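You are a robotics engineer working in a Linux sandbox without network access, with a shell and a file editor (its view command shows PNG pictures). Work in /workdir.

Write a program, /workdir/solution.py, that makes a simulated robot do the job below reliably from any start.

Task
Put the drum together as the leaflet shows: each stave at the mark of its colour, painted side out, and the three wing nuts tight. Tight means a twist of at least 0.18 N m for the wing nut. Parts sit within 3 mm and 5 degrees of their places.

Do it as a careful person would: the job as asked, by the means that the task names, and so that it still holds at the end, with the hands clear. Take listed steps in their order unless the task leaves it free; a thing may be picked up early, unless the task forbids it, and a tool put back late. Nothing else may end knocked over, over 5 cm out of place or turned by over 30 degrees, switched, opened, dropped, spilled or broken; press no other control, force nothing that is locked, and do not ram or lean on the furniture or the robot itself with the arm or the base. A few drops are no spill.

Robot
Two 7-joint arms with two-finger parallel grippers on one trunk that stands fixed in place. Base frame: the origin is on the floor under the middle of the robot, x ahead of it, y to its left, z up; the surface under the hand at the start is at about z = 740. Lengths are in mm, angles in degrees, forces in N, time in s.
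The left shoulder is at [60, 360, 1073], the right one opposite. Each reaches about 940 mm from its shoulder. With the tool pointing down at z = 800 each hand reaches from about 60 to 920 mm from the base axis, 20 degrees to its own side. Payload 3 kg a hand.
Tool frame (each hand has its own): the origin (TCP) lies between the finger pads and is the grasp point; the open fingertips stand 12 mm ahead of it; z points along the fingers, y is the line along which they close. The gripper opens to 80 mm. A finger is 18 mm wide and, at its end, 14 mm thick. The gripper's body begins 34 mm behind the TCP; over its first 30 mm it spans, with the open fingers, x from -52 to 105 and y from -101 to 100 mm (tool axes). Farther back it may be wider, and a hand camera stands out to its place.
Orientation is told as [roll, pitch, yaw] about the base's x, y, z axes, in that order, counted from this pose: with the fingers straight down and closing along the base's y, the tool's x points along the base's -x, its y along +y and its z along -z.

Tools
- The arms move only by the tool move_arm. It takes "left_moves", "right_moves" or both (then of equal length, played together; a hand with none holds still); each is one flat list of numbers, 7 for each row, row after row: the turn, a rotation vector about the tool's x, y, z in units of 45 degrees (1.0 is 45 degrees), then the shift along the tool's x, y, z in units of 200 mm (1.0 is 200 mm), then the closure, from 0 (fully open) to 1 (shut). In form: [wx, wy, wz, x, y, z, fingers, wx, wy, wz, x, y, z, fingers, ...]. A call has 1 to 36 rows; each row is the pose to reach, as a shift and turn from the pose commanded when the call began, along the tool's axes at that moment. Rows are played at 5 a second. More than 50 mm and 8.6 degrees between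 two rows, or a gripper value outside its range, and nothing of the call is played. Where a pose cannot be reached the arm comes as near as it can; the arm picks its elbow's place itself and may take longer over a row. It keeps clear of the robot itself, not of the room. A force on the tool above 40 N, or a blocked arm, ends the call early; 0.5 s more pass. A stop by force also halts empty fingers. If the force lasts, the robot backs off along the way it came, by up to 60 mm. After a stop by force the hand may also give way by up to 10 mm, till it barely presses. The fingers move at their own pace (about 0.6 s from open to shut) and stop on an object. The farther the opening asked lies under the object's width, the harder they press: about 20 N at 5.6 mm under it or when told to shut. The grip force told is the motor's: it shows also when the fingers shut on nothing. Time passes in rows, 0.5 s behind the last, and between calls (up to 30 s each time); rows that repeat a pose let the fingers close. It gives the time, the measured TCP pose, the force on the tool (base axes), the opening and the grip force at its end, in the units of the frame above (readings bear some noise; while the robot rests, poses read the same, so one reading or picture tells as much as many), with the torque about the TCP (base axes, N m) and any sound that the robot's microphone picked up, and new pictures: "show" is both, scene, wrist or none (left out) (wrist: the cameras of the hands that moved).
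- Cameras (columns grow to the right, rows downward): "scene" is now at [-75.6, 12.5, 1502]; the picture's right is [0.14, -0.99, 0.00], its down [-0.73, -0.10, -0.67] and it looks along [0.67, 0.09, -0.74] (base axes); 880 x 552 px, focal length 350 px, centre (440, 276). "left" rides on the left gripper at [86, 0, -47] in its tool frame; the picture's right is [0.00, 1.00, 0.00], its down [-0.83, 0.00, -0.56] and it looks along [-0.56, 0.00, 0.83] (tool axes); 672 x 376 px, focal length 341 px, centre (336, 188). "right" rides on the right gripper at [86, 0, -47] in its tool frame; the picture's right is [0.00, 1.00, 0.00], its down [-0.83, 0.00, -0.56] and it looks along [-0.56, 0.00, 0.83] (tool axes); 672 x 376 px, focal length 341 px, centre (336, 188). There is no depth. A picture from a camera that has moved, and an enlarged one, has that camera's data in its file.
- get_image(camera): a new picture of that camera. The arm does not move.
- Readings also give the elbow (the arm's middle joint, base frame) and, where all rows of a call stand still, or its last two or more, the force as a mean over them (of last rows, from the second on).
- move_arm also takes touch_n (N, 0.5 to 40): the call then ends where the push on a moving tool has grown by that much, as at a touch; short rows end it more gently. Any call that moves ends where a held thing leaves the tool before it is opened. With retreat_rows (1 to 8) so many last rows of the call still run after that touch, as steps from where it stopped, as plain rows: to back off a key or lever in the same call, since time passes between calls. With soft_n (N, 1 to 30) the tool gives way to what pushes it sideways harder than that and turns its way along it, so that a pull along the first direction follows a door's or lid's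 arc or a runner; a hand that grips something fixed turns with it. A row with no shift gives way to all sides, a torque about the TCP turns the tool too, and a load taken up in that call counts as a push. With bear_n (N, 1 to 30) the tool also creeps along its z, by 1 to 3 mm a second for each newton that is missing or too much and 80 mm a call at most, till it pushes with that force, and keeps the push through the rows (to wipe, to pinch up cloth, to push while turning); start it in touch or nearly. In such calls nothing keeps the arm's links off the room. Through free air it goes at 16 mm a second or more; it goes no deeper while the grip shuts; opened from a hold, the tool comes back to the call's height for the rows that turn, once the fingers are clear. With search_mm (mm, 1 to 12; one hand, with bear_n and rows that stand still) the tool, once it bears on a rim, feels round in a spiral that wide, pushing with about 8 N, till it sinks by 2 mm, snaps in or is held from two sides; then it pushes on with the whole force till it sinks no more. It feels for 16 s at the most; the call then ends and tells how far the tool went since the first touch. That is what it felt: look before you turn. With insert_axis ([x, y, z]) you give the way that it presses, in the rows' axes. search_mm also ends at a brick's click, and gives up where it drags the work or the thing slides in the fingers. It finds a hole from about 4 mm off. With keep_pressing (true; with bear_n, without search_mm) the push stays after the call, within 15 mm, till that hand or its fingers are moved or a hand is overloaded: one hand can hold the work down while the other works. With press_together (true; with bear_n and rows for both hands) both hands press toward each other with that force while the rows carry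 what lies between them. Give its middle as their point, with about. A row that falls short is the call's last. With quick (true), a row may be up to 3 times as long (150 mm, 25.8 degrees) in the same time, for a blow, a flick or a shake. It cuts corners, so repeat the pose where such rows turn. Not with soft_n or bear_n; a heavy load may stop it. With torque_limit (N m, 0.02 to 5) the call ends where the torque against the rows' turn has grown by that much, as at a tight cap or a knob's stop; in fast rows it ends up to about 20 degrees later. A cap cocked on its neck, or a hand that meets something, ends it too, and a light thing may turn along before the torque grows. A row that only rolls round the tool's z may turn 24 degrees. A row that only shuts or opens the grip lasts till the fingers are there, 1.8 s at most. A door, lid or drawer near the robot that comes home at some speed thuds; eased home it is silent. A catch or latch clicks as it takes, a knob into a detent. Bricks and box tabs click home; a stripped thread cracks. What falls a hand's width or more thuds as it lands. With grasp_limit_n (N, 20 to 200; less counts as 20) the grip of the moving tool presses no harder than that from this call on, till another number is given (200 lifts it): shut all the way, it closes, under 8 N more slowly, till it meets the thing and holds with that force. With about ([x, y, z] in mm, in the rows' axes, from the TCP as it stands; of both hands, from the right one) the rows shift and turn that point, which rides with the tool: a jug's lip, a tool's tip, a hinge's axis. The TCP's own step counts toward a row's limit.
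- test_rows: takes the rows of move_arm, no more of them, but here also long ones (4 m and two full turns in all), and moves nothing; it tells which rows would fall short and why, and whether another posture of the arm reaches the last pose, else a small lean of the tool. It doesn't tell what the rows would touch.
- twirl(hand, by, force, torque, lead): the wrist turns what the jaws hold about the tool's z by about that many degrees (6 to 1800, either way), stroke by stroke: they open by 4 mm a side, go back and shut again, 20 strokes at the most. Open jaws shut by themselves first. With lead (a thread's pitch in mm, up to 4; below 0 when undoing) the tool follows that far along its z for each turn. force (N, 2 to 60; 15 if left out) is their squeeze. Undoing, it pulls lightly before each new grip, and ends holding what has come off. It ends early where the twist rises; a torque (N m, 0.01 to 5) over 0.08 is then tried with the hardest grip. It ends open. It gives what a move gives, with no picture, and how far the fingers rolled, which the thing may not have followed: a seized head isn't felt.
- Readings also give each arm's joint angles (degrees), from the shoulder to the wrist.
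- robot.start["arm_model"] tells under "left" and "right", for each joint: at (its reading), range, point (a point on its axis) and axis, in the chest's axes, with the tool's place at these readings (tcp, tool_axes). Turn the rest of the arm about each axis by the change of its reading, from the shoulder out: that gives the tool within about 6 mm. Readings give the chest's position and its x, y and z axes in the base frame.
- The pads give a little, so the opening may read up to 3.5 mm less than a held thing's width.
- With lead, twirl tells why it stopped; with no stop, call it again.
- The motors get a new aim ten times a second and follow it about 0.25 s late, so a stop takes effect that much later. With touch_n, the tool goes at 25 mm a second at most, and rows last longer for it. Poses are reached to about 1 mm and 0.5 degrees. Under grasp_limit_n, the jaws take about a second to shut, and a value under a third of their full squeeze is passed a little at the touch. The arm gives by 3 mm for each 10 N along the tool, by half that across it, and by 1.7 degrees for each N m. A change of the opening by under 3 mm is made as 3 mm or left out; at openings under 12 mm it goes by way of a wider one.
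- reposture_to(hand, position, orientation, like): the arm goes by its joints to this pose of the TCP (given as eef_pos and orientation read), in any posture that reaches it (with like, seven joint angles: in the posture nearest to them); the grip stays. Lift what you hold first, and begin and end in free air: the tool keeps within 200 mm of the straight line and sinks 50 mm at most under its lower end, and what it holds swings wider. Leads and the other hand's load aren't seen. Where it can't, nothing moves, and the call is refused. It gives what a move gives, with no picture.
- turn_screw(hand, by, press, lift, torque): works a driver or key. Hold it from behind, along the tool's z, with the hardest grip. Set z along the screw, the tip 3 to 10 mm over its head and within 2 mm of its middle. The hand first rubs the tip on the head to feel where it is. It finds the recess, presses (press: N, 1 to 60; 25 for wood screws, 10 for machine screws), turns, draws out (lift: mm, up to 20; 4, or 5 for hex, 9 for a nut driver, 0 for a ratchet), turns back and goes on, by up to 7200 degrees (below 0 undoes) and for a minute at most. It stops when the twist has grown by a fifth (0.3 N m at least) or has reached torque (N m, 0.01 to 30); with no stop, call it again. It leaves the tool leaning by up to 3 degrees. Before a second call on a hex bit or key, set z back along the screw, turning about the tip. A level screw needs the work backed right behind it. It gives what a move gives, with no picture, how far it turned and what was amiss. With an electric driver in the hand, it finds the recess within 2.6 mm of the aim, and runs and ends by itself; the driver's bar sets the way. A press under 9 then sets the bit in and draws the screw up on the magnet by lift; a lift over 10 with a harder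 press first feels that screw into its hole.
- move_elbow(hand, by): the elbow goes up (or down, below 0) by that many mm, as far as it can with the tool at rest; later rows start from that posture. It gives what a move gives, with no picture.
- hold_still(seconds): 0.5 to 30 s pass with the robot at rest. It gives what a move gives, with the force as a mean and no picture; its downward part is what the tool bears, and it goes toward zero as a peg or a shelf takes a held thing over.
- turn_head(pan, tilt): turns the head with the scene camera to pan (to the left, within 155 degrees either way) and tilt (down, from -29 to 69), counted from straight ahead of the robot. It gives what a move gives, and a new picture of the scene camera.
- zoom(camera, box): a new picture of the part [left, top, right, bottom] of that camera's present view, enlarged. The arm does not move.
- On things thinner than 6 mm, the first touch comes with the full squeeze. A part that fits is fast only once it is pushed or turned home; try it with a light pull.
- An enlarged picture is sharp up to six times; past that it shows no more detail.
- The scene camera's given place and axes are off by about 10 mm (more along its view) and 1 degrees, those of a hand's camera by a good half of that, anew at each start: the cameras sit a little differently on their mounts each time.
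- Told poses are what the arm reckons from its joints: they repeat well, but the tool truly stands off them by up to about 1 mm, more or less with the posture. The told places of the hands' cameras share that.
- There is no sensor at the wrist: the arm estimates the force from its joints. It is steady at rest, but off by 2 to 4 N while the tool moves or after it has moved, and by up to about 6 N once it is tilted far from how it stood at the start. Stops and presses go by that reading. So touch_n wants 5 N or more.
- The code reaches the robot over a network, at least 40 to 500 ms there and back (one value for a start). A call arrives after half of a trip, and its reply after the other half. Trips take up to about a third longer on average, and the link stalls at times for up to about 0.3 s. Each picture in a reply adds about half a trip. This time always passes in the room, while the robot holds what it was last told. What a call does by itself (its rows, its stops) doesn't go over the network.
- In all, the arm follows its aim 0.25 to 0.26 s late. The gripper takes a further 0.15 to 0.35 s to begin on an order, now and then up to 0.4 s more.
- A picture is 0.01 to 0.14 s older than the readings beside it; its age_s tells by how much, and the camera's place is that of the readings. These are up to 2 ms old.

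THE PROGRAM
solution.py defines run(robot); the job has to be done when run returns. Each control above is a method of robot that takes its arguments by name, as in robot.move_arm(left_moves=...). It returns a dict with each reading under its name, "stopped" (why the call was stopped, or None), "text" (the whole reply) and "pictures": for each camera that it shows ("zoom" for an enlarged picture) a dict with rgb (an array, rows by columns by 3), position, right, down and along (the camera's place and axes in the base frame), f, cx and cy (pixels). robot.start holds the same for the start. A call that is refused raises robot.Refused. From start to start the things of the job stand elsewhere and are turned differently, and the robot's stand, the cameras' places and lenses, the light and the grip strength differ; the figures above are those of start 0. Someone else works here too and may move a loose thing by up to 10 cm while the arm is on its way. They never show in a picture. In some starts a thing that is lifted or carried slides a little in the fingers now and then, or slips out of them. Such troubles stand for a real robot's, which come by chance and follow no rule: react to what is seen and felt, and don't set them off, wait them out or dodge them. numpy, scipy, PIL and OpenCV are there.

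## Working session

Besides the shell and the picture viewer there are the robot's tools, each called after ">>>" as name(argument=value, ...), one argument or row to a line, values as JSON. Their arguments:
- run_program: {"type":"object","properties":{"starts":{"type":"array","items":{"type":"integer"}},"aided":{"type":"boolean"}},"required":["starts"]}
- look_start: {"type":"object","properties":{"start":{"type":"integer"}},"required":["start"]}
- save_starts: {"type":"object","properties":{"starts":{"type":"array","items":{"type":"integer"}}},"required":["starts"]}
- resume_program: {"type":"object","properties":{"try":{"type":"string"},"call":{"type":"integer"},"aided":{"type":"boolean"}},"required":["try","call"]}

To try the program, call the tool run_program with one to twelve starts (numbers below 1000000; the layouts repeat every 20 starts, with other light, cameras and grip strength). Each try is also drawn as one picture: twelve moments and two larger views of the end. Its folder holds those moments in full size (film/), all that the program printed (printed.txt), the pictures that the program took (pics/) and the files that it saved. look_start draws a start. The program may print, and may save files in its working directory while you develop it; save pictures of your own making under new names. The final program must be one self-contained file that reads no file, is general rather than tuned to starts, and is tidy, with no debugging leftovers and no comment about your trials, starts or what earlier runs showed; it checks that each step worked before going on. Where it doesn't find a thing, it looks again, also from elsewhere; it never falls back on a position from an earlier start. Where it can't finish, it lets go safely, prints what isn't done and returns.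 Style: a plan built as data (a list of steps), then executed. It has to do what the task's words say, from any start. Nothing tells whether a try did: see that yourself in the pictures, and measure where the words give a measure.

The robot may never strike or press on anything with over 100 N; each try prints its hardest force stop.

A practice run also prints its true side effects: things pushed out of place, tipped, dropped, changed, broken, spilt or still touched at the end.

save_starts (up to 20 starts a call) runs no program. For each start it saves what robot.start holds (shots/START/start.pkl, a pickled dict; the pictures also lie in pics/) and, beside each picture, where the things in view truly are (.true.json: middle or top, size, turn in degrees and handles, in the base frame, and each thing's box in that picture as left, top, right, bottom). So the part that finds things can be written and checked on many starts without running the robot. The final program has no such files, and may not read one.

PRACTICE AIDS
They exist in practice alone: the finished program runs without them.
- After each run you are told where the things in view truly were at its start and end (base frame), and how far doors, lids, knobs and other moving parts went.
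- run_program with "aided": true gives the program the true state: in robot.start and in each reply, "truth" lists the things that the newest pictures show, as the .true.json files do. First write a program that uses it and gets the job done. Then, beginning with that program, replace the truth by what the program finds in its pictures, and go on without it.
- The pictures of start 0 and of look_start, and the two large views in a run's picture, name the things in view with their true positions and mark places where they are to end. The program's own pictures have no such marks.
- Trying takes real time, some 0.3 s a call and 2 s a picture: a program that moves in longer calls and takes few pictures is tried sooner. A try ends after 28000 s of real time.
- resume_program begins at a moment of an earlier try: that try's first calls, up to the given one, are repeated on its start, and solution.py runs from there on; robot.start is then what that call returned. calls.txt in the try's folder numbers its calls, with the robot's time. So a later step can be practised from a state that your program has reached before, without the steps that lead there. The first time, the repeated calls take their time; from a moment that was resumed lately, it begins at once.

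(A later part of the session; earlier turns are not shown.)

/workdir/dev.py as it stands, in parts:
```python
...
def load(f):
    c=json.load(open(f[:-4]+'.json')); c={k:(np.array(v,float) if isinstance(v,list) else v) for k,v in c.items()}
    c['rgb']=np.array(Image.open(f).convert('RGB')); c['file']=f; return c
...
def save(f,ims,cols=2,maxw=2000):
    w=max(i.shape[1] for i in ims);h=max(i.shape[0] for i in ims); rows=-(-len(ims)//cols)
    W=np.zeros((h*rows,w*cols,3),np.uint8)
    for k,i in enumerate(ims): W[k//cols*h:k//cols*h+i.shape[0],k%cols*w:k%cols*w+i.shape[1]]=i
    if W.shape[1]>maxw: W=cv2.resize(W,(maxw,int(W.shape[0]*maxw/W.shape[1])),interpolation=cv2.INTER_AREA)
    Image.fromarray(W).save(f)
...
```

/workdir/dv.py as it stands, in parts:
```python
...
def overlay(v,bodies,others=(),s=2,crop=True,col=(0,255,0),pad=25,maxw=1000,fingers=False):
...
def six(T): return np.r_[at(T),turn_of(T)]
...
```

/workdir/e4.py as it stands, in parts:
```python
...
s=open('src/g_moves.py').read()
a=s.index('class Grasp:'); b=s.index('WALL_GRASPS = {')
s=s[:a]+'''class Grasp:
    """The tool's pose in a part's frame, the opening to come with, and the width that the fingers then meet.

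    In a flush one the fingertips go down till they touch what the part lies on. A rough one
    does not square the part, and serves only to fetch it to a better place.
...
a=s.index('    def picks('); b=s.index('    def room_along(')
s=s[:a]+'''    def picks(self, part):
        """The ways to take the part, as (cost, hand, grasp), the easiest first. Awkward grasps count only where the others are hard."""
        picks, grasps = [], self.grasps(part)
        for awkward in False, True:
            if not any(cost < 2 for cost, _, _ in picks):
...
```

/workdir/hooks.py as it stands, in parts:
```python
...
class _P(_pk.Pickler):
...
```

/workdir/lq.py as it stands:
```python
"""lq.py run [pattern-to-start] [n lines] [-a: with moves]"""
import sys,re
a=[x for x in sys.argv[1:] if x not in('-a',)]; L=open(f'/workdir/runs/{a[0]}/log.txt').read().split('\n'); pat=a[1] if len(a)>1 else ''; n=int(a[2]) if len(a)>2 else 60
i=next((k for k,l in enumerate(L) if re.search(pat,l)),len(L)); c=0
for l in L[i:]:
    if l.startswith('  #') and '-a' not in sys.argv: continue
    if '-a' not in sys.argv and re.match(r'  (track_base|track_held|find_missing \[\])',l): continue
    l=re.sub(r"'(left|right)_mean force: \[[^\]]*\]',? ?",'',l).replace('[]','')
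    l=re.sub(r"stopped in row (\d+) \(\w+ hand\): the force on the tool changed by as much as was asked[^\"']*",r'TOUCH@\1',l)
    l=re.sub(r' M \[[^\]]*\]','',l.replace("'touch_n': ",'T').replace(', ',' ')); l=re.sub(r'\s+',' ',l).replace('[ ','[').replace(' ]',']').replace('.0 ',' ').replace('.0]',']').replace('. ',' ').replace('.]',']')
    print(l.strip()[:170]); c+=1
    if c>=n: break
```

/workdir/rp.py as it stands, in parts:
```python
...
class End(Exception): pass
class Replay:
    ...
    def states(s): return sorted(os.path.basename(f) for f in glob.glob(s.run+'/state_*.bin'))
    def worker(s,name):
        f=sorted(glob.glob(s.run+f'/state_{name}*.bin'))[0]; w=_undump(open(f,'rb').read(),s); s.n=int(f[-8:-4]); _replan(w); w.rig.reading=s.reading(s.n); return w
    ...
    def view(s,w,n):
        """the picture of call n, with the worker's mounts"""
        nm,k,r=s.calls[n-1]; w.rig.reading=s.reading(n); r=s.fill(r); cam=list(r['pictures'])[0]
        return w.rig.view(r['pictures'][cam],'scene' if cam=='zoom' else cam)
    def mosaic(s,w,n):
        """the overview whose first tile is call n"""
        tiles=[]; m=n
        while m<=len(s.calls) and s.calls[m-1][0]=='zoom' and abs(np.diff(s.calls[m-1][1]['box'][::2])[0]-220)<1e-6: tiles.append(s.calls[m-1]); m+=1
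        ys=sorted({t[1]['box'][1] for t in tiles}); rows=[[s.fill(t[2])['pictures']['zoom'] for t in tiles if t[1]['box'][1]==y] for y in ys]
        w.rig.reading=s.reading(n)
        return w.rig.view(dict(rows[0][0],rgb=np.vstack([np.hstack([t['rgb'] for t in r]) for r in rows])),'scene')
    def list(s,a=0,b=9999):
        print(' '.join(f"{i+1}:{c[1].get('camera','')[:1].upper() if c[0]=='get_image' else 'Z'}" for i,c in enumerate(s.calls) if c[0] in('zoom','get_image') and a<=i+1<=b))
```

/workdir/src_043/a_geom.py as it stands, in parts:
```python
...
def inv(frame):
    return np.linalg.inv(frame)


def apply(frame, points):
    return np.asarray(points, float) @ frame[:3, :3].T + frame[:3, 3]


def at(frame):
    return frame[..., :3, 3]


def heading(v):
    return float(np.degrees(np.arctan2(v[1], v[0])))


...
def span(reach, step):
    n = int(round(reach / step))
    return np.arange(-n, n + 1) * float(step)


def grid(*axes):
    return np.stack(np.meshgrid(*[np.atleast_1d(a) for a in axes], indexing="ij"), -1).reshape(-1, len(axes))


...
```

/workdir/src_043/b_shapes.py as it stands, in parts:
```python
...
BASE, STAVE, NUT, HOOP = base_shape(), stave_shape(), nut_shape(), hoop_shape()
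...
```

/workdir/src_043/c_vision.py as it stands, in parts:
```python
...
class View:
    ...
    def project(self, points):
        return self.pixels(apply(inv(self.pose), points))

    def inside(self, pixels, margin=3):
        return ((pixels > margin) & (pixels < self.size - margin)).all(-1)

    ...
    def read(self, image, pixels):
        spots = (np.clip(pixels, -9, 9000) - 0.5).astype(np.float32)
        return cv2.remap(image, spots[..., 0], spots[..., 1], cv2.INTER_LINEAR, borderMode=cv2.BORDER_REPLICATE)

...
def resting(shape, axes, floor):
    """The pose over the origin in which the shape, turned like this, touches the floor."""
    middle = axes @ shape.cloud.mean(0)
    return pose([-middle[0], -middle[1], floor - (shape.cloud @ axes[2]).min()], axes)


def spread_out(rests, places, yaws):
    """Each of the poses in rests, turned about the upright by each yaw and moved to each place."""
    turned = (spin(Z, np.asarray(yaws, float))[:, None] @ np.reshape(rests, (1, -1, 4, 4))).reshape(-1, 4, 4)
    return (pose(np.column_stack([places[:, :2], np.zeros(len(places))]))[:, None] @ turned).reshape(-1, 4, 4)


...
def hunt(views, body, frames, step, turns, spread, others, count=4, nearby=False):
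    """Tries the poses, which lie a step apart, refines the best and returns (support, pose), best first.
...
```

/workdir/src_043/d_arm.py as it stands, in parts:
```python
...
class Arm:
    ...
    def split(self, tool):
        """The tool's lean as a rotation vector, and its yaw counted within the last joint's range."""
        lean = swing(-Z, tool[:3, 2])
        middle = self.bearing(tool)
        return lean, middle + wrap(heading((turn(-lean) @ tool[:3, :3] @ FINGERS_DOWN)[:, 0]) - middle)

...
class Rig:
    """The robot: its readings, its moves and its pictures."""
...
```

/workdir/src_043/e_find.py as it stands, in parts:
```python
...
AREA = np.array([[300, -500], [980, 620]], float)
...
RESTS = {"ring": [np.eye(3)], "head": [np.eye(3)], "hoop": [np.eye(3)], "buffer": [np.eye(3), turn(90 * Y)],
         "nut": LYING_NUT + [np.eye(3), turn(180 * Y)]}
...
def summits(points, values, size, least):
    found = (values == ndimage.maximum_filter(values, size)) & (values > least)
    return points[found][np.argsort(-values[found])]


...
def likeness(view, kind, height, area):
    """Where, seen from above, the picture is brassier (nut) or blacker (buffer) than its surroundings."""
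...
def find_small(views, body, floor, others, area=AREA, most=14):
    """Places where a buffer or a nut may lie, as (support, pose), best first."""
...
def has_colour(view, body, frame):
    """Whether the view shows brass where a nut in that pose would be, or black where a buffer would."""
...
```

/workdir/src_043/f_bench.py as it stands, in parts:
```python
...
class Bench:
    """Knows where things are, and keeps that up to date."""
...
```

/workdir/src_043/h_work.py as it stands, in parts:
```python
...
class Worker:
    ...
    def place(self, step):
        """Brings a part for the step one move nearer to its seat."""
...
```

View /workdir/v/a.png

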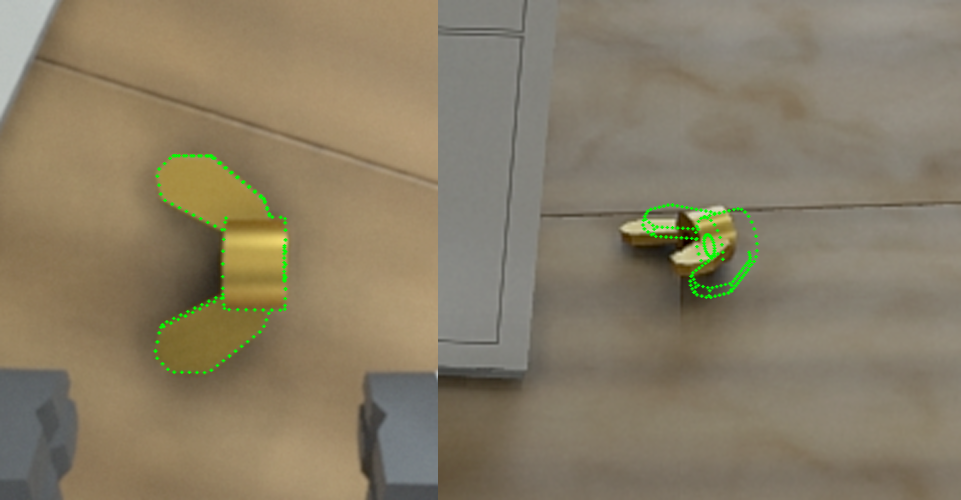

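```bash
cd /workdir && cat > t40.py <<'E'
from rp import *
R=Replay('043_start125'); w=R.worker('99_0476'); b=w.bench
nut=[p for p in b.parts if p.kind=='nut' and not p.placed][0]; nut.known=False
ov=R.mosaic(w,479)
f=find_small([ov],nut,b.floor,b.bodies)
print([(round(q,2),six(x).round()) for q,x in f])
points,like=likeness(ov,'nut',b.floor+8,AREA); s=summits(points,like,17,0.2); print(s[:20],len(s))
rests=[resting(NUT,a,b.floor) for a in RESTS['nut']]
frames=spread_out(rests,np.array([915,-271])+grid(span(8,1.6),span(8,1.6)),np.arange(0,360,9))
r=hunt([ov],nut,frames,1.6,span(4,2),[2,2,1,4,4,4],b.bodies,6)
ims=[]
for q,x in r[:3]:
    print(round(q,2),six(x).round(),has_colour(ov,nut,x),x[2,:3]); nut.pose=x; nut.known=True; ims.append(overlay(ov,[nut],b.bodies,pad=40,maxw=400)); nut.known=False
h=max(i.shape[0] for i in ims); pad=lambda i:np.pad(i,((0,h-i.shape[0]),(0,0),(0,0)))
Image.fromarray(np.hstack([pad(i) for i in ims])).save('v/a.png')
E
python t40.py
```

```text
[(0.28, array([ 913., -277.,  752.,  -29.,  113.,   26.])), (0.18, array([ 813.,  571.,  749., -101.,   22.,   77.])), (0.16, array([765., 573., 752., -15., 116.,  12.]))]
[[1019.      6.    747.35]
 [ 780.5   585.    747.35]
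 [ 812.    585.    747.35]
 [ 989.    508.5   747.35]
 [ 674.    640.5   747.35]
 [ 806.    118.5   747.35]
 [ 692.     24.    747.35]
 [ 455.    637.5   747.35]
 [ 965.    610.5   747.35]
 [ 599.    640.5   747.35]
 [ 779.    658.5   747.35]
 [ 498.5   582.    747.35]
 [ 387.5   427.5   747.35]
 [ 918.5  -274.5   747.35]
 [ 389.   -136.5   747.35]
 [ 389.    -52.5   747.35]
 [ 977.   -147.    747.35]
 [ 561.5    19.5   747.35]
 [ 390.5  -378.    747.35]
 [ 860.    592.5   747.35]] 28
0.33 [ 918. -281.  748.  -74.   75.   96.] True [-0.95  0.31  0.02]
0.28 [ 913. -277.  752.  -29.  114.   26.] True [-0.9   0.1  -0.43]
0.26 [ 909. -279.  747.  -31.   81.   37.] True [-0.99  0.03  0.09]
```

View /workdir/v/a.png

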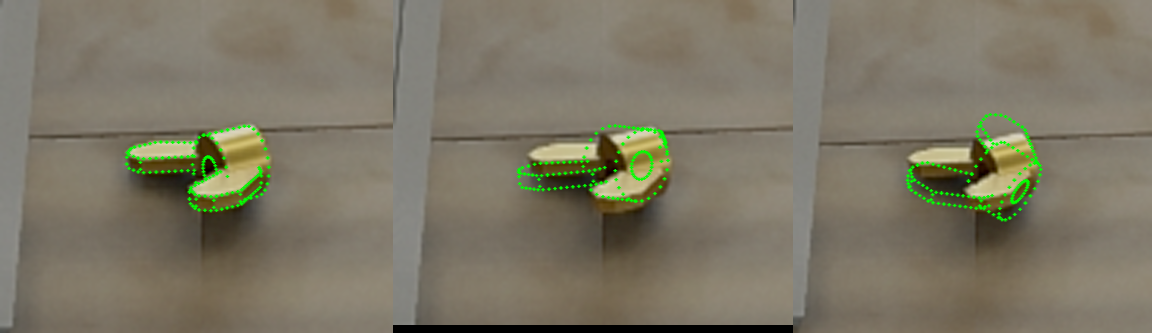

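```bash
cd /workdir && python lq.py 043_start125 "survey call 476" 200 -a | grep -E "^# [0-9]+ r |find_missing" | head -30; cat > t40.py <<'E'
from rp import *
R=Replay('043_start125'); w=R.worker('99_0476'); b=w.bench; R.list(476,520)
nut=[p for p in b.parts if p.kind=='nut' and not p.placed][0]; nut.known=False
ov=R.mosaic(w,479); ims=[]
for n in [i+1 for i,c in enumerate(R.calls) if c[0]=='get_image' and c[1]['camera']=='right' and 476<i<518]:
    v=R.view(w,n); px=v.project([915,-271,748]); print(n,px,at(v.pose))
    if v.inside(px):
        f=find_small([v],nut,b.floor,b.bodies,np.array([[850,-330],[950,-200]]))
        print([(round(q,2),six(x).round()) for q,x in f]); ims.append(v.rgb)
Image.fromarray(np.vstack(ims[:3])).save('v/a.png')
E
python t40.py
```

```text
# 477 r 28 t 1084.2 [496.5 -526.3 1100.1] [-3.8 -7.5 45.3] F [1.3 2.5 -2.1] w 41.6 0.1
# 478 r 8 t 1086.7 [378.3 -597.7 1100.1] [0.1 -0.1 -0.4] F [0.7 -0.9 -2.5] w 41.6 0
find_missing [('nut' None)] (2.1s)
find_missing [('nut' None)] (3.8s)
# 491 r 15 t 1121.7 [427.9 -208.7 988.4] [0.1 0 -54.3] F [-0.8 1.2 -2.5] w 79.8 0
# 493 r 20 t 1127.4 [458.8 -365.2 988.7] [0 0.3 75.9] F [0.9 2.4 -1.6] w 79.8 0.2
find_missing [('nut' None)] (4.1s)
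# 495 r 15 t 1136.9 [379.5 -600.8 1099.1] [0 0.1 -0.1] F [0.3 2.4 -3.7] w 79.8 0
find_missing [('nut' None)] (3.7s)
find_missing [('nut' None)] (5.6s)
# 505 r 18 t 1178.1 [672.9 -203.9 989.7] [0.1 0.3 -58.2] F [0.6 -0.8 -3] w 79.8 0.1
# 507 r 20 t 1183.8 [693.3 -364.7 988.9] [0.1 0 72.1] F [0.4 1.8 -0.4] w 79.8 0.1
find_missing [('nut' None)] (1.2s)
# 509 r 15 t 1190.5 [379.9 -599.6 1100.2] [-0.1 -0.2 0] F [0.2 2 -2.4] w 79.8 0.1
find_missing [('nut' None)] (1.8s)
find_missing [('nut' None)] (1.8s)
# 527 r 20 t 1241.2 [815 -213.8 988.7] [-0.2 0.1 -59.6] F [0.1 0.9 -2.8] w 79.8 0.1
# 529 r 20 t 1246.9 [828.4 -361.8 988.1] [-0.1 0.1 70.3] F [0.5 2.9 -1.3] w 79.8 0.1
find_missing [('nut' None)] (1.2s)
# 531 r 18 t 1254 [379.7 -600.6 1099] [0.3 0.1 0.1] F [2.3 -0.3 -1.9] w 79.8 0.1
find_missing [('nut' None)] (2.3s)
find_missing [('nut' None)] (4.1s)
# 538 r 15 t 1284 [428.7 -209 988.2] [0 -0.2 -54.4] F [-0.6 1.4 -1.5] w 79.8 0
# 540 r 20 t 1289.8 [458.7 -365.2 988.4] [-0.1 0 76] F [0.1 0.4 -1.1] w 79.8 0.1
find_missing [('nut' None)] (3.5s)
# 542 r 15 t 1298.7 [379.8 -600.3 1099.8] [0.1 0 -0.2] F [-0.1 2.5 -1.8] w 79.8 0
find_missing [('nut' None)] (3.5s)
find_missing [('nut' None)] (5.2s)
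# 552 r 18 t 1338.8 [673.4 -205.5 987.8] [0 -0.3 -58] F [0.5 2.3 -0.6] w 79.8 0
# 554 r 20 t 1344.4 [692.5 -363.6 988.5] [0.1 0 71.8] F [0.5 2.6 -1.3] w 79.8 0
479:Z 480:Z 481:Z 482:Z 483:Z 484:Z 486:L 488:L 492:R 494:R 497:L 499:L 501:L 503:L 506:R 508:R 512:L 514:L 516:L 518:L
492 [587.79 323.47] [ 383.04 -137.66 1034.26]
[]
494 [-29.75 252.46] [ 432.64 -445.56 1034.81]
506 [478.7  243.52] [ 633.07 -130.13 1035.85]
[]
508 [162.85 222.71] [ 662.23 -443.23 1034.63]
[(0.24, array([ 918., -282.,  748.,  -91.,   32.,   74.]))]
```

View /workdir/v/a.png

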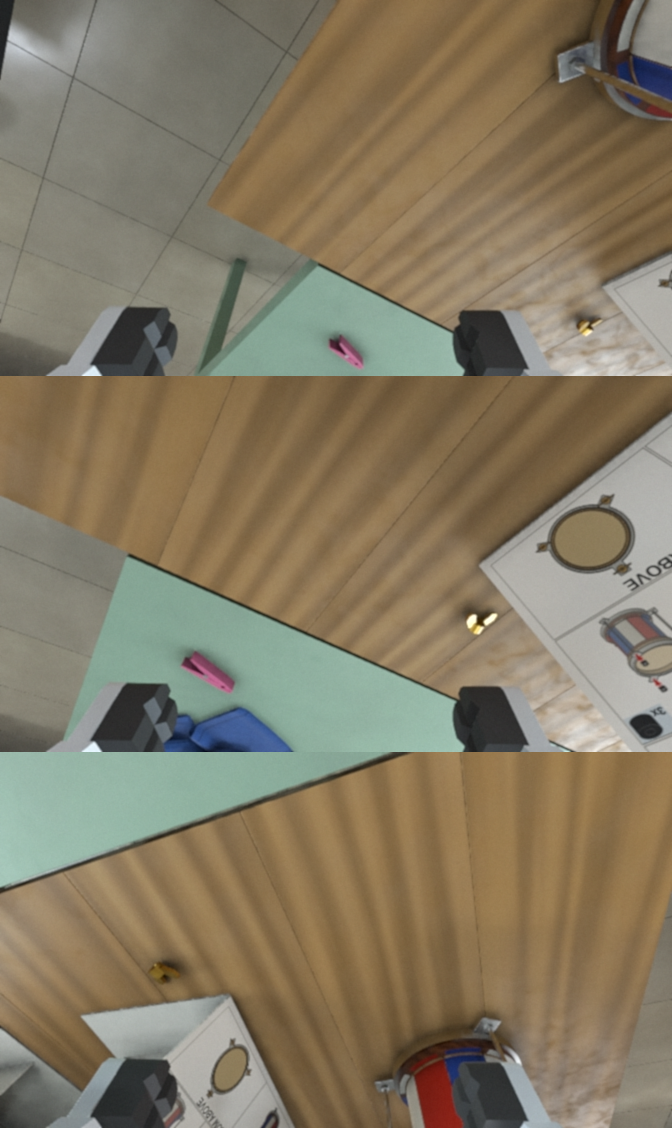

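```bash
cd /workdir && grep -nE "TROUBLE|== step|first_move|identify|  survey" runs/043_start131/log.txt | cut -c1-190 | sed -n 1,60p
```

```text
14:  identify ring [ 574.65 -150.84  739.33   -0.07   -0.35   -0.01] z [-0.01  0.    1.  ] y [ 0.  1. -0.] (0.0s)
15:  identify hoop [583.35 309.79 739.98  -0.04  -0.02  29.97] z [-0.  0.  1.] y [-0.5   0.87 -0.  ] (0.0s)
16:  identify head [ 770.08 -155.4   739.44    0.01    0.15    0.23] z [ 0. -0.  1.] y [-0.  1.  0.] (0.0s)
17:  identify buffer [ 496.54 -294.4   739.17   -0.51   -0.06    7.09] z [-0.    0.01  1.  ] y [-0.12  0.99 -0.01] (0.0s)
18:  identify buffer [ 579.93 -275.12  739.23   -0.4    -0.27   15.55] z [-0.01  0.01  1.  ] y [-0.27  0.96 -0.01] (0.0s)
19:  identify buffer [ 623.27 -272.03  739.2     0.37    0.17   72.25] z [ 0.01 -0.    1.  ] y [-0.95  0.3   0.01] (0.0s)
20:  identify nut [ 700.53 -306.42  747.76  124.98    3.36 -126.2 ] z [-1.   -0.06  0.01] y [ 0.06 -1.    0.  ] (0.0s)
21:  identify nut [ 748.91 -288.96  747.67   91.36   51.11  -92.11] z [-0.52 -0.85  0.01] y [ 0.85 -0.52 -0.  ] (0.0s)
22:  identify nut [ 881.56 -300.56  747.97  -62.65   74.35   62.05] z [ 0.17  0.99 -0.01] y [-0.99  0.17  0.  ] (0.0s)
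25:== step 0 red stave call 26 t 48.8
26:  first_move red stave [715. 392. 879.   0.   0.  83.] 2.27 left grasp [ 0.  0. -4.  0. 12.  0.] seat  (0.9s)
49:== step 1 red stave call 48 t 111.0
50:  first_move red stave [742. 232. 879.   0.   0.  83.] 1.77 left grasp [  0.   0.  -4. -19.   0. 179.] seat  (0.5s)
80:== step 2 red stave call 77 t 161.5
81:  first_move red stave [797. 304. 879.   0.   0.  83.] 2.46 left grasp [  0.   0.  -4. -19.   0. 179.] seat  (0.3s)
104:== step 3 white stave call 99 t 204.2
105:  first_move white stave [696. 237. 879.   0.   0.  83.] 1.36 left grasp [  0.   0.  -4.   0.  -0. 180.] seat  (0.9s)
159:== step 4 white stave call 152 t 291.6
160:  first_move white stave [751. 309. 879.   0.   0.  83.] 1.39 left grasp [  0.   0.  -4.   0.  -0. 180.] seat  (0.5s)
192:== step 5 white stave call 183 t 345.8
193:  first_move white stave [806. 381. 879.   0.   0.  83.] 2.17 left grasp [ 0.  0. -4.  0. -0.  0.] seat  (0.3s)
217:== step 6 blue stave call 206 t 392.6
218:  first_move blue stave [760. 387. 879.   0.   0.  83.] 1.38 left grasp [ 0.  0. -4.  0. -0.  0.] seat  (0.9s)
352:!! TROUBLE the blue stave does not go in
387:  survey ++++++-------------- [] (4.2s)
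388:== step 6 blue stave call 360 t 634.9
389:  first_move blue stave [760. 387. 879.  -0.   0. -97.] 0.9 left grasp [ 0.  0. -4.  0. -0.  0.] seat  (1.0s)
397:!! TROUBLE the blue stave slipped from the fingers
447:  identify stave [ 813.16 -101.27  827.34   10.32  -65.58  -91.45] z [-0.64  0.57  0.52] y [0.67 0.08 0.74] (0.0s)
450:  survey ++++++-------------- [] (19.3s)
451:== step 6 blue stave call 385 t 695.7
452:  first_move blue stave [ 813. -101.  827.   10.  -66.  -91.] 2.63 right grasp [  0.   0.  -4.  62.  -0. 169.] ('stage', [454.0, 100.0, 763.0, -30.0, -86.0, -30.0])  (6.9s)
456:!! TROUBLE the blue stave is not where it was
508:  identify stave [ 813.79 -101.89  825.04   10.47  -67.13  -92.18] z [-0.64  0.58  0.5 ] y [0.66 0.07 0.75] (0.0s)
510:  survey ++++++-------------- [] (21.6s)
511:== step 6 blue stave call 407 t 770.1
512:  first_move blue stave [ 814. -102.  825.   10.  -67.  -92.] 3.05 right grasp [  0.   0.  -4.  62.  -0. 169.] ('stage', [454.0, 100.0, 763.0, -30.0, -86.0, -30.0])  (10.7s)
516:!! TROUBLE the blue stave is not where it was
567:  identify stave [847.04 -64.55 801.24   1.12 -72.61 -93.52] z [-0.55  0.71  0.44] y [0.69 0.08 0.72] (0.0s)
570:  survey ++++++-------------- [] (18.9s)
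571:== step 6 blue stave call 431 t 861.5
572:  first_move blue stave [704. 315. 880.  -1.  -2.  84.] 1.5 left grasp [ 0.  0. -4.  0. -0.  0.] seat  (1.4s)
594:== step 7 blue stave call 452 t 914.5
595:  first_move blue stave [786. 227. 880.   0.   0.  84.] 0.98 left grasp [  0.   0.  -4.   0.  -0. 180.] seat  (0.9s)
618:== step 8 blue stave call 474 t 954.7
619:!! TROUBLE the blue stave cannot be taken where it is
646:  identify stave [ 835.41 -116.39  808.62    4.38  -70.53  -93.53] z [-0.58  0.67  0.47] y [0.68 0.07 0.73] (0.0s)
649:  survey ++++++++------------ [] (10.3s)
650:== step 8 blue stave call 488 t 978.5
651:  first_move blue stave [ 835. -116.  809.    4.  -71.  -94.] 3.2 right grasp [  0.   0.  -4.  62.  -0. 169.] ('stage', [455.0, 101.0, 763.0, -31.0, -86.0, -31.0])  (7.8s)
655:!! TROUBLE the blue stave is not where it was
706:  identify stave [ 784.9  -162.21  845.02   48.7   -33.77  -87.07] z [-0.79 -0.11  0.6 ] y [ 0.61 -0.13  0.78] (0.0s)
709:  survey ++++++++------------ [] (19.2s)
710:== step 8 blue stave call 510 t 1055.3
711:  first_move blue stave [ 785. -162.  845.   49.  -34.  -87.] 1.7 right grasp [  0.   0.  -4. -19.   0. 179.] seat  (0.3s)
715:!! TROUBLE the blue stave is not where it was
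742:  identify stave [972.73 -40.86 852.06  77.97 -48.08  43.27] z [-0.07 -1.    0.02] y [-0.86  0.07  0.51] (0.0s)
767:  identify stave [ 825.52  -55.95  817.62  -16.91  -86.47 -100.57] z [-0.31  0.91  0.27] y [0.68 0.02 0.73] (0.0s)
770:  survey ++++++++------------ [] (18.7s)
771:== step 8 blue stave call 533 t 1125.5
```

View /workdir/runs/043_start131/film.png

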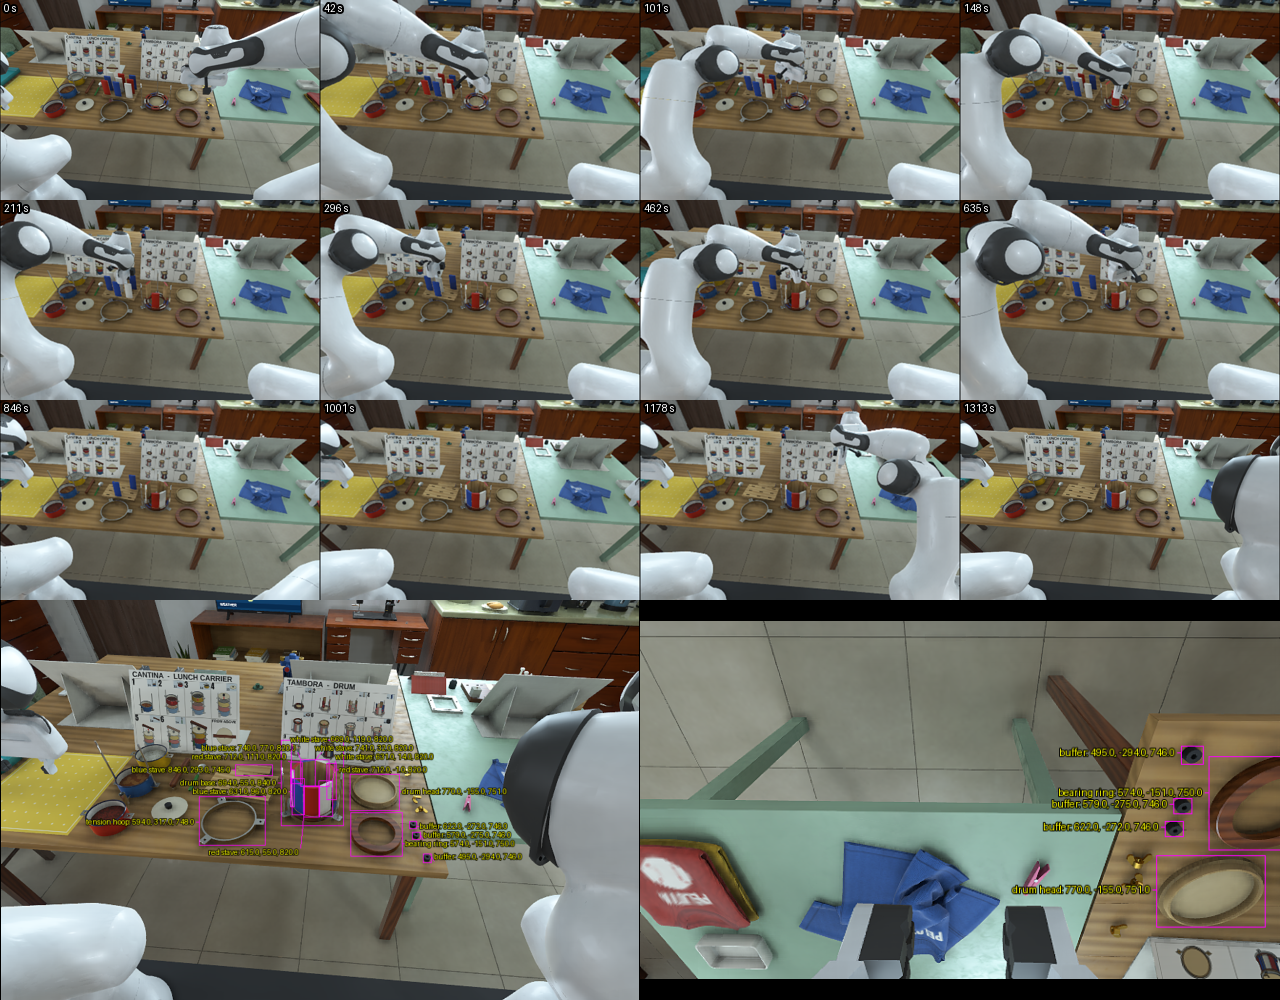

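```bash
cd /workdir && sed -n 217,275p runs/043_start131/log.txt | sed -E "s/\['stopped in row ([0-9]+).*/STOP \1/; s/ +/ /g" | cut -c1-200; sed -n 388,398p runs/043_start131/log.txt | cut -c1-220
```

```text
== step 6 blue stave call 206 t 392.6
 first_move blue stave [760. 387. 879. 0. 0. 83.] 1.38 left grasp [ 0. 0. -4. 0. -0. 0.] seat (0.9s)
 # 207 l 22 t 399.9 [757.6, 315.9, 976.5] [-0.1, 0.0, 44.7] F [0.1, -1.3, -1.4] M [0.41, 0.2, 0.0] w 26.2 0.1 
 # 208 l 8 t 402.3 [761.5, 386.7, 913.5] [0.0, -0.4, 83.0] F [-0.2, 0.7, -1.2] M [0.14, 0.03, -0.1] w 26.2 0.1 
 spot blue stave 0.74 at [758.15 387.13 879.22] moved [-2.22 0.48 0.24] [0.1 0.06 0.18] (0.1s)
 # 210 l 2 t 404.2 [758.4, 386.7, 901.7] [0.4, 0.2, 83.5] F [-0.9, -0.3, -0.5] M [0.21, -0.24, 0.07] w 26.2 0.1 
 # 211 l 7 {'touch_n': 7.0} t 406.4 [758.5, 387.1, 875.0] [0.0, -0.4, 83.5] F [-0.3, -0.3, -0.3] M [0.19, 0.05, 0.03] w 26.2 0.0 
 # 212 l 2 t 408.1 [758.6, 387.1, 875.5] [0.0, -0.4, 83.5] F [-0.3, -0.4, 0.0] M [0.26, 0.01, -0.01] w 10.3 32.4 ['left_mean force: [-0.31, -0.5, -0.08]', 'right_mean force: [0.03, 0.42, 0.12]']
 # 213 l 5 {'touch_n': 10} t 410.0 [758.3, 387.1, 899.2] [0.0, -0.4, 83.5] F [-1.0, 0.2, -2.8] M [0.11, -0.12, -0.14] w 10.3 31.9 
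 # 214 l 27 t 416.3 [745.7, 78.3, 1037.0] [-0.2, -0.3, -69.6] F [0.5, 0.3, -0.9] M [0.2, 0.02, -0.02] w 10.3 32.0 ['left_mean force: [0.38, 0.41, -0.79]', 'right_mean force: [-0.02, -0.44, 0.36]']
 track_base [681.28 54.64 739.2 -0.01 -0.05 -0.04] sup [0.64, 0.66] scene off [ 0.05 -0.21 0.22 -0.02 -0.02 0.04] (0.2s)
 track_held 0.73 [0.74, 0.57] moved [-0.4 0.56 -0.54 0.25 0.2 0.32] (0.4s)
 # 217 l 2 t 419.2 [745.5, 78.4, 1027.3] [0.3, -0.5, -70.1] F [-0.3, -0.5, 0.0] M [0.28, -0.02, -0.13] w 10.3 32.6 
 # 218 l 25 {'touch_n': 7.0} t 425.0 [745.9, 78.3, 902.5] [0.2, -0.4, -69.6] F [-0.9, 1.1, -0.7] M [-0.12, -0.14, 0.01] w 10.3 32.4 
 track_base [680.82 54.77 739.98 -0.04 0.02 -0.07] sup [0.69, 0.7] scene off [-0.17 -0.08 0.8 -0.01 -0.02 -0.03] (0.2s)
 track_held 0.7 [0.76, 0.45] moved [-0.05 -0.33 -0.25 0.52 0.86 -0.6 ] (0.4s)
 # 221 l 3 t 428.0 [740.2, 77.2, 897.0] [0.2, -1.6, -70.1] F [-0.7, 1.2, -1.1] M [0.33, -0.17, 0.03] w 10.3 31.7 
 # 222 l 3 t 429.4 [740.0, 76.2, 896.3] [0.2, -1.5, -70.6] F [-0.4, 0.3, -1.7] M [0.34, 0.13, -0.05] w 10.3 31.9 
 # 223 l 4 t 431.1 [740.5, 77.1, 896.8] [0.8, -1.2, -70.2] F [0.8, 0.0, -1.1] M [0.01, -0.01, 0.03] w 10.3 32.1 
 # 224 l 4 t 432.8 [740.0, 77.0, 897.4] [0.7, -1.5, -70.1] F [0.5, 1.5, -1.3] M [0.21, -0.06, -0.14] w 10.3 32.3 
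 # 225 l 7 {'touch_n': 7.0} t 435.1 [740.1, 76.8, 893.1] [0.6, -1.4, -70.1] F [-0.7, 1.3, 4.4] M [0.07, 0.04, 0.05] w 10.3 32.1 
 # 226 l 3 t 436.5 [739.9, 76.9, 898.6] [0.6, -1.5, -70.1] F [-0.4, -0.3, -2.6] M [0.14, 0.02, -0.1] w 10.3 31.7 
 # 227 l 2 {'touch_n': 7.0} t 437.9 [745.4, 78.9, 902.4] [0.3, -1.1, -70.5] F [0.4, 0.2, -2.0] M [0.24, 0.06, -0.1] w 10.3 32.1 
 track_base [681.09 54.85 739.43 -0.02 0. -0.11] sup [0.68, 0.7] scene off [-0.09 0.01 0.49 0. -0.02 -0.04] (0.2s)
 track_held 0.69 [0.72, 0.46] moved [ 0.32 0.08 -0.01 -0.58 0.15 0.07] (0.4s)
 # 230 l 3 t 441.0 [741.1, 76.2, 897.1] [0.3, -1.5, -70.5] F [-0.1, 0.5, -0.4] M [0.33, 0.03, 0.11] w 10.3 32.0 
 # 231 l 3 t 442.4 [740.3, 76.4, 895.9] [-0.2, -1.3, -69.9] F [0.2, 0.7, -0.5] M [0.08, -0.02, 0.0] w 10.3 32.2 
 # 232 l 4 t 444.1 [740.3, 76.6, 896.2] [-0.2, -1.5, -70.4] F [0.3, 1.0, -0.5] M [0.28, -0.01, 0.11] w 10.3 32.1 
 # 233 l 4 t 445.8 [741.1, 76.7, 896.4] [-0.3, -1.5, -70.4] F [0.1, -0.7, -0.5] M [0.37, 0.02, -0.04] w 10.3 31.9 
 # 234 l 7 {'touch_n': 7.0} t 448.0 [741.1, 76.6, 893.0] [-0.2, -1.4, -70.4] F [-1.2, 2.0, 5.2] M [0.48, 0.1, -0.09] w 10.3 32.3 
 # 235 l 3 t 449.5 [740.7, 76.6, 897.6] [-0.3, -1.6, -70.4] F [-1.3, 0.3, -1.3] M [0.12, -0.07, -0.07] w 10.3 32.9 
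 # 236 l 2 {'touch_n': 7.0} t 450.8 [746.0, 78.5, 902.4] [0.2, -1.8, -69.9] F [-1.4, 1.0, -1.9] M [-0.01, -0.04, -0.03] w 10.3 31.8 
 track_base [681.07 55.01 739.78 -0.03 0.01 -0.1 ] sup [0.68, 0.69] scene off [ 0.11 0.21 0.67 -0.01 -0.01 -0.02] (0.2s)
 track_held 0.68 [0.73, 0.43] moved [ 0.3 -0.15 -0.1 0.17 1.09 0.01] (0.4s)
 # 239 l 3 t 453.8 [741.2, 76.0, 896.8] [0.1, -1.9, -70.4] F [0.4, 2.1, -0.5] M [0.41, 0.26, 0.12] w 10.3 31.9 
 # 240 l 3 t 455.2 [741.0, 75.7, 896.5] [0.4, -2.6, -70.4] F [0.0, 1.4, 0.0] M [0.62, 0.15, 0.18] w 10.3 31.5 
 # 241 l 4 t 456.9 [740.8, 75.8, 896.0] [-0.1, -2.6, -69.9] F [0.2, 1.5, -0.3] M [0.28, 0.01, 0.0] w 10.3 32.2 
 # 242 l 4 t 458.5 [740.6, 75.6, 896.9] [-0.1, -2.7, -70.3] F [0.9, 2.1, -1.4] M [0.29, 0.08, -0.08] w 10.3 32.4 
 # 243 l 7 {'touch_n': 7.0} t 460.8 [741.7, 75.0, 893.0] [-0.1, -2.7, -70.3] F [-0.5, 2.7, 5.3] M [0.27, 0.07, 0.02] w 10.3 31.7 
 # 244 l 3 t 462.3 [740.8, 74.8, 898.3] [0.0, -2.8, -70.3] F [0.2, -1.0, -1.8] M [0.26, -0.02, -0.04] w 10.3 32.8 
 # 245 l 2 {'touch_n': 7.0} t 463.5 [746.8, 78.7, 903.2] [0.0, -2.9, -70.3] F [-0.8, -0.8, -1.7] M [0.29, -0.07, -0.04] w 10.3 31.8 
 track_base [681.19 54.98 739.64 -0.03 0.01 -0.14] sup [0.67, 0.71] scene off [ 0.03 0.19 0.68 -0.01 -0.01 -0.02] (0.2s)
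 track_held 0.51 [0.6, 0.19] moved [-0.29 0.02 0.22 -0.39 0.45 0.4 ] (0.4s)
 # 248 l 3 t 466.5 [740.4, 77.1, 896.0] [0.0, -2.8, -69.8] F [0.3, 1.0, -1.6] M [0.07, 0.08, 0.08] w 10.3 31.7 
 # 249 l 4 t 468.1 [740.1, 78.3, 896.5] [-0.3, -3.0, -69.9] F [-0.2, -0.9, -1.4] M [0.23, 0.09, 0.02] w 10.3 32.2 
 # 250 l 4 t 469.8 [740.9, 77.0, 896.8] [-0.2, -3.0, -69.9] F [-0.7, 0.3, -1.2] M [0.28, -0.04, 0.26] w 10.3 32.0 
 # 251 l 3 t 471.2 [740.0, 77.3, 896.9] [-0.2, -3.0, -69.9] F [0.0, -0.3, -0.7] M [0.4, 0.09, 0.08] w 10.3 32.4 
 # 252 l 7 {'touch_n': 7.0} t 473.5 [740.7, 77.6, 892.2] [-0.2, -2.7, -69.9] F [-0.8, 1.2, 3.4] M [0.26, 0.2, 0.04] w 10.3 32.0 
 # 253 l 3 t 475.0 [740.3, 77.8, 899.1] [-0.3, -3.0, -69.9] F [-0.4, -0.1, -1.7] M [0.31, 0.0, -0.03] w 10.3 32.1 
 # 254 l 2 {'touch_n': 7.0} t 476.2 [746.2, 77.9, 902.7] [-0.3, -3.0, -69.9] F [-0.1, -0.4, -1.7] M [0.37, -0.01, 0.09] w 10.3 31.8 
 track_base [681.39 54.85 739.68 -0.03 0.01 -0.15] sup [0.69, 0.71] scene off [ 0.15 0.04 0.7 -0.01 -0.01 -0.05] (0.2s)
 track_held 0.68 [0.74, 0.42] moved [ 0.1 0.41 -0.14 0.19 0.9 -0.31] (0.3s)
 # 257 l 3 t 479.2 [741.7, 77.4, 896.2] [-0.1, -4.0, -70.4] F [0.2, 0.2, -0.4] M [0.27, -0.08, 0.09] w 10.3 31.9 
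 # 258 l 4 t 480.8 [741.1, 76.6, 897.0] [0.0, -3.9, -70.4] F [-0.3, 2.2, 0.2] M [0.2, -0.02, 0.04] w 10.3 31.8 
 # 259 l 7 {'touch_n': 7.0} t 483.1 [741.4, 76.7, 892.9] [0.0, -3.9, -70.4] F [-0.9, 1.5, 4.0] M [0.42, -0.02, 0.03] w 10.3 32.0 
 # 260 l 3 t 484.5 [740.9, 76.6, 898.5] [-0.1, -4.1, -70.4] F [0.9, 0.4, -2.0] M [0.14, -0.05, -0.11] w 10.3 31.7 
 # 261 l 2 {'touch_n': 7.0} t 485.7 [746.2, 78.4, 902.2] [-0.1, -4.1, -69.9] F [-0.1, -0.8, -2.0] M [0.24, -0.09, -0.17] w 10.3 31.6 
 track_base [681.15 54.62 739.71 -0.03 0.01 -0.14] sup [0.68, 0.71] scene off [ 0.08 -0.2 0.64 -0. -0.03 -0.11] (0.2s)
 track_held 0.58 [0.72, 0.24] moved [-0.62 -0.36 -0.01 -0.06 0.49 -0.03] (0.4s)
== step 6 blue stave call 360 t 634.9
  first_move blue stave [760. 387. 879.  -0.   0. -97.] 0.9 left grasp [ 0.  0. -4.  0. -0.  0.] seat  (1.0s)
  # 361 l 21  t 644.4 [758.2, 386.8, 910.2] [-0.3, -0.3, -96.4] F [0.3, 0.2, -1.7] M [0.15, 0.03, -0.1] w 26.5 0.0 
  spot blue stave 0.78 at [760.28 385.92 879.17] moved [-0.09 -0.73  0.19] [-0.2  -0.39  0.36] (0.1s)
  # 363 l 2  t 646.5 [760.3, 385.9, 901.4] [0.2, -0.2, -96.3] F [0.3, 0.6, -1.6] M [0.17, 0.07, -0.08] w 26.5 0.0 
  # 364 l 7 {'touch_n': 7.0} t 648.7 [760.2, 386.2, 874.9] [0.2, -0.2, -96.4] F [0.6, 0.3, -0.3] M [0.17, 0.07, -0.03] w 26.5 0.1 
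  # 365 l 2  t 650.6 [760.2, 386.2, 875.1] [0.2, 0.3, -96.3] F [1.0, 1.2, -0.7] M [0.08, 0.14, 0.05] w 10.3 31.3 ['left_mean force: [0.86, 0.96, -0.64]', 'right_mean force: [2.0, 0.19, 1.6]']
  # 366 l 5 {'touch_n': 10} t 652.4 [759.8, 386.0, 898.7] [0.1, 0.3, -96.3] F [-0.4, 0.5, -2.3] M [0.25, 0.08, 0.11] w 10.3 32.0 
  # 367 l 18  t 655.1 [755.6, 287.4, 1036.4] [0.2, 0.3, -87.8] F [-0.2, 1.3, -0.2] M [0.01, 0.05, -0.03] w 0.0 23.3 ['heard: thud', 'stopped in row 9 (left hand): the held thing left the tool; the commanded pose is now t
!! TROUBLE the blue stave slipped from the fingers
== survey call 367 t 655.1
```

```bash
cd /workdir && cat > t41.py <<'E'
from rp import *
import rp
R=Replay('043_start131'); w=R.worker('06_0206'); b=w.bench
# replay with recording of sight
recs=[]
th=Bench.track_held
def spy(s,views,part):
    r=th(s,views,part); recs.append([overlay(v,[part],[x for x in s.bodies],pad=30,maxw=500) for v in views]); 
    if len(recs)>=7: raise End()
    return r
Bench.track_held=spy
rp._LOG=open('/dev/null','w')
try: w.place(w.plan[6])
except End as e: print(e)
ims=[recs[1][0],recs[1][1],recs[6][0],recs[6][1]]
h=max(i.shape[0] for i in ims); pad=lambda i:np.pad(i,((0,h-i.shape[0]),(0,0),(0,0)))
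Image.fromarray(np.hstack([pad(i) for i in ims])).save('v/a.png')
E
python t41.py
```

```text
(no output)
```

View /workdir/v/a.png

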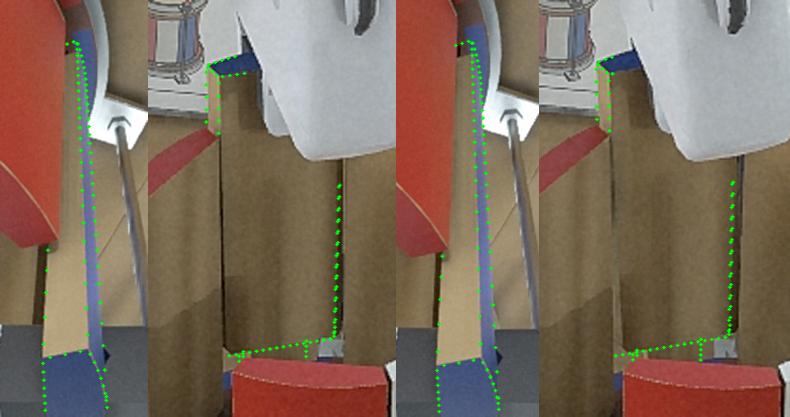

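```bash
cd /workdir && cat > t42.py <<'E'
import re,glob,sys,numpy as np
for run in sorted(sum((glob.glob(f'runs/{p}_start*') for p in sys.argv[1:]),[])):
    L=open(run+'/log.txt').read().split('== ')
    out=[]
    for blk in L:
        m=re.match(r'step (\d+) (\w+ )?(\w+) call',blk)
        if not m or m[3]!='stave': continue
        th=re.findall(r'track_held ([\d.]+) \[([^\]]*)\] moved \[([^\]]*)\]',blk)
        if len(th)<2: continue
        tip=[]
        for q,s,mv in th:
            x=np.array(mv.split(),float); tip.append((x[0]+np.radians(x[4])*130,x[1]-np.radians(x[3])*130))
        out.append('%d:n%d[%s]'%(int(m[1]),len(th)-1,' '.join('%.1f'%t[0] for t in tip[1:4])))
    print(run[5:],' '.join(out))
E
python t42.py 043 039 038
```

```text
038_start7 1:n1[-0.4]
039_start21 0:n4[-0.2 0.4 -0.2] 1:n1[0.6]
039_start22 0:n1[-0.8] 1:n1[-0.6] 2:n2[0.2 0.6] 3:n11[-0.3 -0.6 -0.5] 4:n1[-0.4] 5:n2[-0.4 -1.4] 6:n1[0.6] 7:n1[-0.4] 8:n1[0.7]
039_start23 0:n2[0.4 0.1] 1:n2[-0.5 0.0] 2:n1[0.3] 3:n3[2.1 -0.4 0.5] 4:n1[-0.5] 5:n4[-0.2 0.4 0.1] 6:n1[-2.5] 7:n1[-0.5] 8:n3[0.2 0.2 -0.2]
039_start24 0:n3[-0.1 0.0 0.2] 1:n1[0.3] 2:n1[0.3] 3:n1[-0.4] 4:n1[0.9] 5:n3[1.0 -0.3 -0.5] 6:n1[1.4] 7:n1[0.2] 8:n1[-0.3]
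039_start25 0:n5[-1.1 0.4 -0.4] 1:n2[-0.2 -0.2] 2:n1[-0.4] 3:n2[-0.8 -0.8] 4:n1[-0.5] 5:n1[0.3] 6:n2[0.2 -0.2] 7:n4[-1.4 0.4 0.0] 8:n1[0.1]
039_start26 0:n1[-0.2] 1:n2[-0.0 -0.1]
039_start28 0:n3[-0.5 -0.3 0.4] 1:n2[-0.6 0.0] 2:n2[-0.3 -1.3] 3:n1[1.9] 4:n2[-0.5 -1.0] 5:n2[1.2 -0.5] 6:n1[0.6] 7:n1[-1.0] 8:n1[0.5]
039_start35 0:n1[0.1] 1:n1[-0.5] 2:n1[-0.0] 3:n2[-0.6 1.0] 4:n1[-0.6] 5:n1[0.4] 6:n1[0.0] 7:n1[0.4] 8:n1[0.1]
043_start121 0:n1[-0.3] 1:n1[0.3] 2:n1[-0.2] 3:n1[1.5] 4:n1[-0.2] 5:n1[0.5] 6:n1[0.1] 7:n5[-0.8 0.1 -0.3] 8:n2[-0.0 0.2]
043_start125 0:n1[-1.6] 1:n1[-0.3] 2:n1[0.3] 3:n1[2.2] 4:n1[-0.8] 5:n1[-0.6] 6:n1[-0.3] 7:n1[-0.3] 8:n2[0.5 -0.2]
043_start126 0:n1[0.0] 1:n1[0.6] 2:n10[2.1 1.2 1.2] 3:n10[-1.5 0.6 -0.7] 4:n1[0.2] 5:n2[-0.4 0.8] 6:n1[-0.0] 7:n4[-3.2 -0.4 -1.4] 8:n1[0.5]
043_start131 0:n1[1.0] 1:n2[0.1 -0.4] 2:n1[-0.2] 3:n5[-0.6 -0.3 -1.7] 4:n2[-0.4 0.3] 5:n1[1.1] 6:n14[1.9 0.7 2.8] 6:n1[0.3] 7:n1[0.2]
043_start135 0:n1[-0.1] 1:n1[-0.4] 2:n1[-1.7] 3:n1[-0.4] 4:n1[-0.6] 5:n1[0.3] 6:n4[1.9 1.7 -0.1] 7:n4[-0.2 0.4 0.4] 8:n1[-0.2]
043_start136 0:n1[-0.2] 1:n3[-0.1 1.0 -1.0] 2:n1[-2.5] 3:n1[1.6] 4:n1[-0.1] 5:n1[-1.0] 6:n3[2.6 0.7 -1.6] 7:n2[-1.0 -0.1] 8:n3[0.3 0.9 -0.0]
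```

```bash
cd /workdir && cat > t43.py <<'E'
from rp import *
import rp,copy
rp._LOG=open('/dev/null','w')
def collect(run,steps=range(9)):
    R=Replay(run); out=[]
    for st in R.states():
        i=int(st[6:8])
        if i not in steps: continue
        w=R.worker(st[6:13]); b=w.bench; cur={}
        th=Bench.track_held; se=Rig.settle; fw=Rig.feel_way; ins=Worker.insert
        def spy(s,views,part):
            before=part.pose; r=th(s,views,part); cur.update(views=views,before=before,first=cur.get('first',part.pose),pose=part.pose,base=b.base.pose,hand=part.hand,part=part,others=[copy.copy(x) for x in b.bodies if x is not part]); return r
        def spy2(s,hand,goal,*a,**k):
            se(s,hand,goal,*a,**k); cur['armed']=True
        def spy3(s,hand,goal,*a,**k):
            r=fw(s,hand,goal,*a,**k)
            if cur.pop('armed',0):
                tool=s.tool(hand); seat=cur['base']@w.plan[i].seat
                proud=(inv(seat)@tool@cur['pose'])[2,3]
                out.append(dict(cur,tool=tool,seat=w.plan[i].seat,ok=proud<10,step=i,run=run))
            return r
        Bench.track_held,Rig.settle,Rig.feel_way=spy,spy2,spy3
        try: w.place(w.plan[i])
        except (End,Trouble) as e: pass
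        Bench.track_held,Rig.settle,Rig.feel_way=th,se,fw
    return out
def miss(d,pose_,base=None):
    loc=inv((d['base'] if base is None else base)@d['seat'])@d['tool']@pose_
    return np.r_[apply(loc,[0,0,-132])[:2],heading(loc[:,0])]
if __name__=='__main__':
    D=[]
    for run in sys.argv[2:]:
        for d in collect(run):
            for v in d['views']: v.fields={}; v.explained=None; v.image=None
            D.append(d)
    f=_io.BytesIO(); _P(f).dump(D); open(sys.argv[1],'wb').write(f.getvalue()); print(len(D))
E
sed -i 's/^from rp import \*/from rp import *\nfrom rp import _io,_P,_undump,_SHAPES,_CLS/' t43.py
(python t43.py /tmp/d0.pk 043_start121 043_start125 043_start126 & python t43.py /tmp/d1.pk 043_start131 043_start135 043_start136; wait); ls -la /tmp/d?.pk; python - <<'E'
import json,glob
f=glob.glob('/workdir/shots/0/pics/*scene.true.json')[0]; print(json.load(open(f))['things'][:2])
E
```

```text
55
59
-rw-r--r-- 1 agent agent 127745603 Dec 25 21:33 /tmp/d0.pk
-rw-r--r-- 1 agent agent 137035727 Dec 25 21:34 /tmp/d1.pk
[{'name': 'drum base', 'centre': [644.0, 5.0, 840.0], 'size': [204.0, 195.0, 200.0], 'yaw': -90.0, 'tilt': 0, 'foot_top_z': [740.0, 940.0], 'box': [444, 199, 522, 296]}, {'name': 'red stave', 'centre': [709.0, 332.0, 814.0], 'size': [47.0, 11.0, 132.0], 'yaw': -89.0, 'tilt': 0, 'foot_top_z': [748.0, 880.0], 'box': [367, 208, 387, 242]}]
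```

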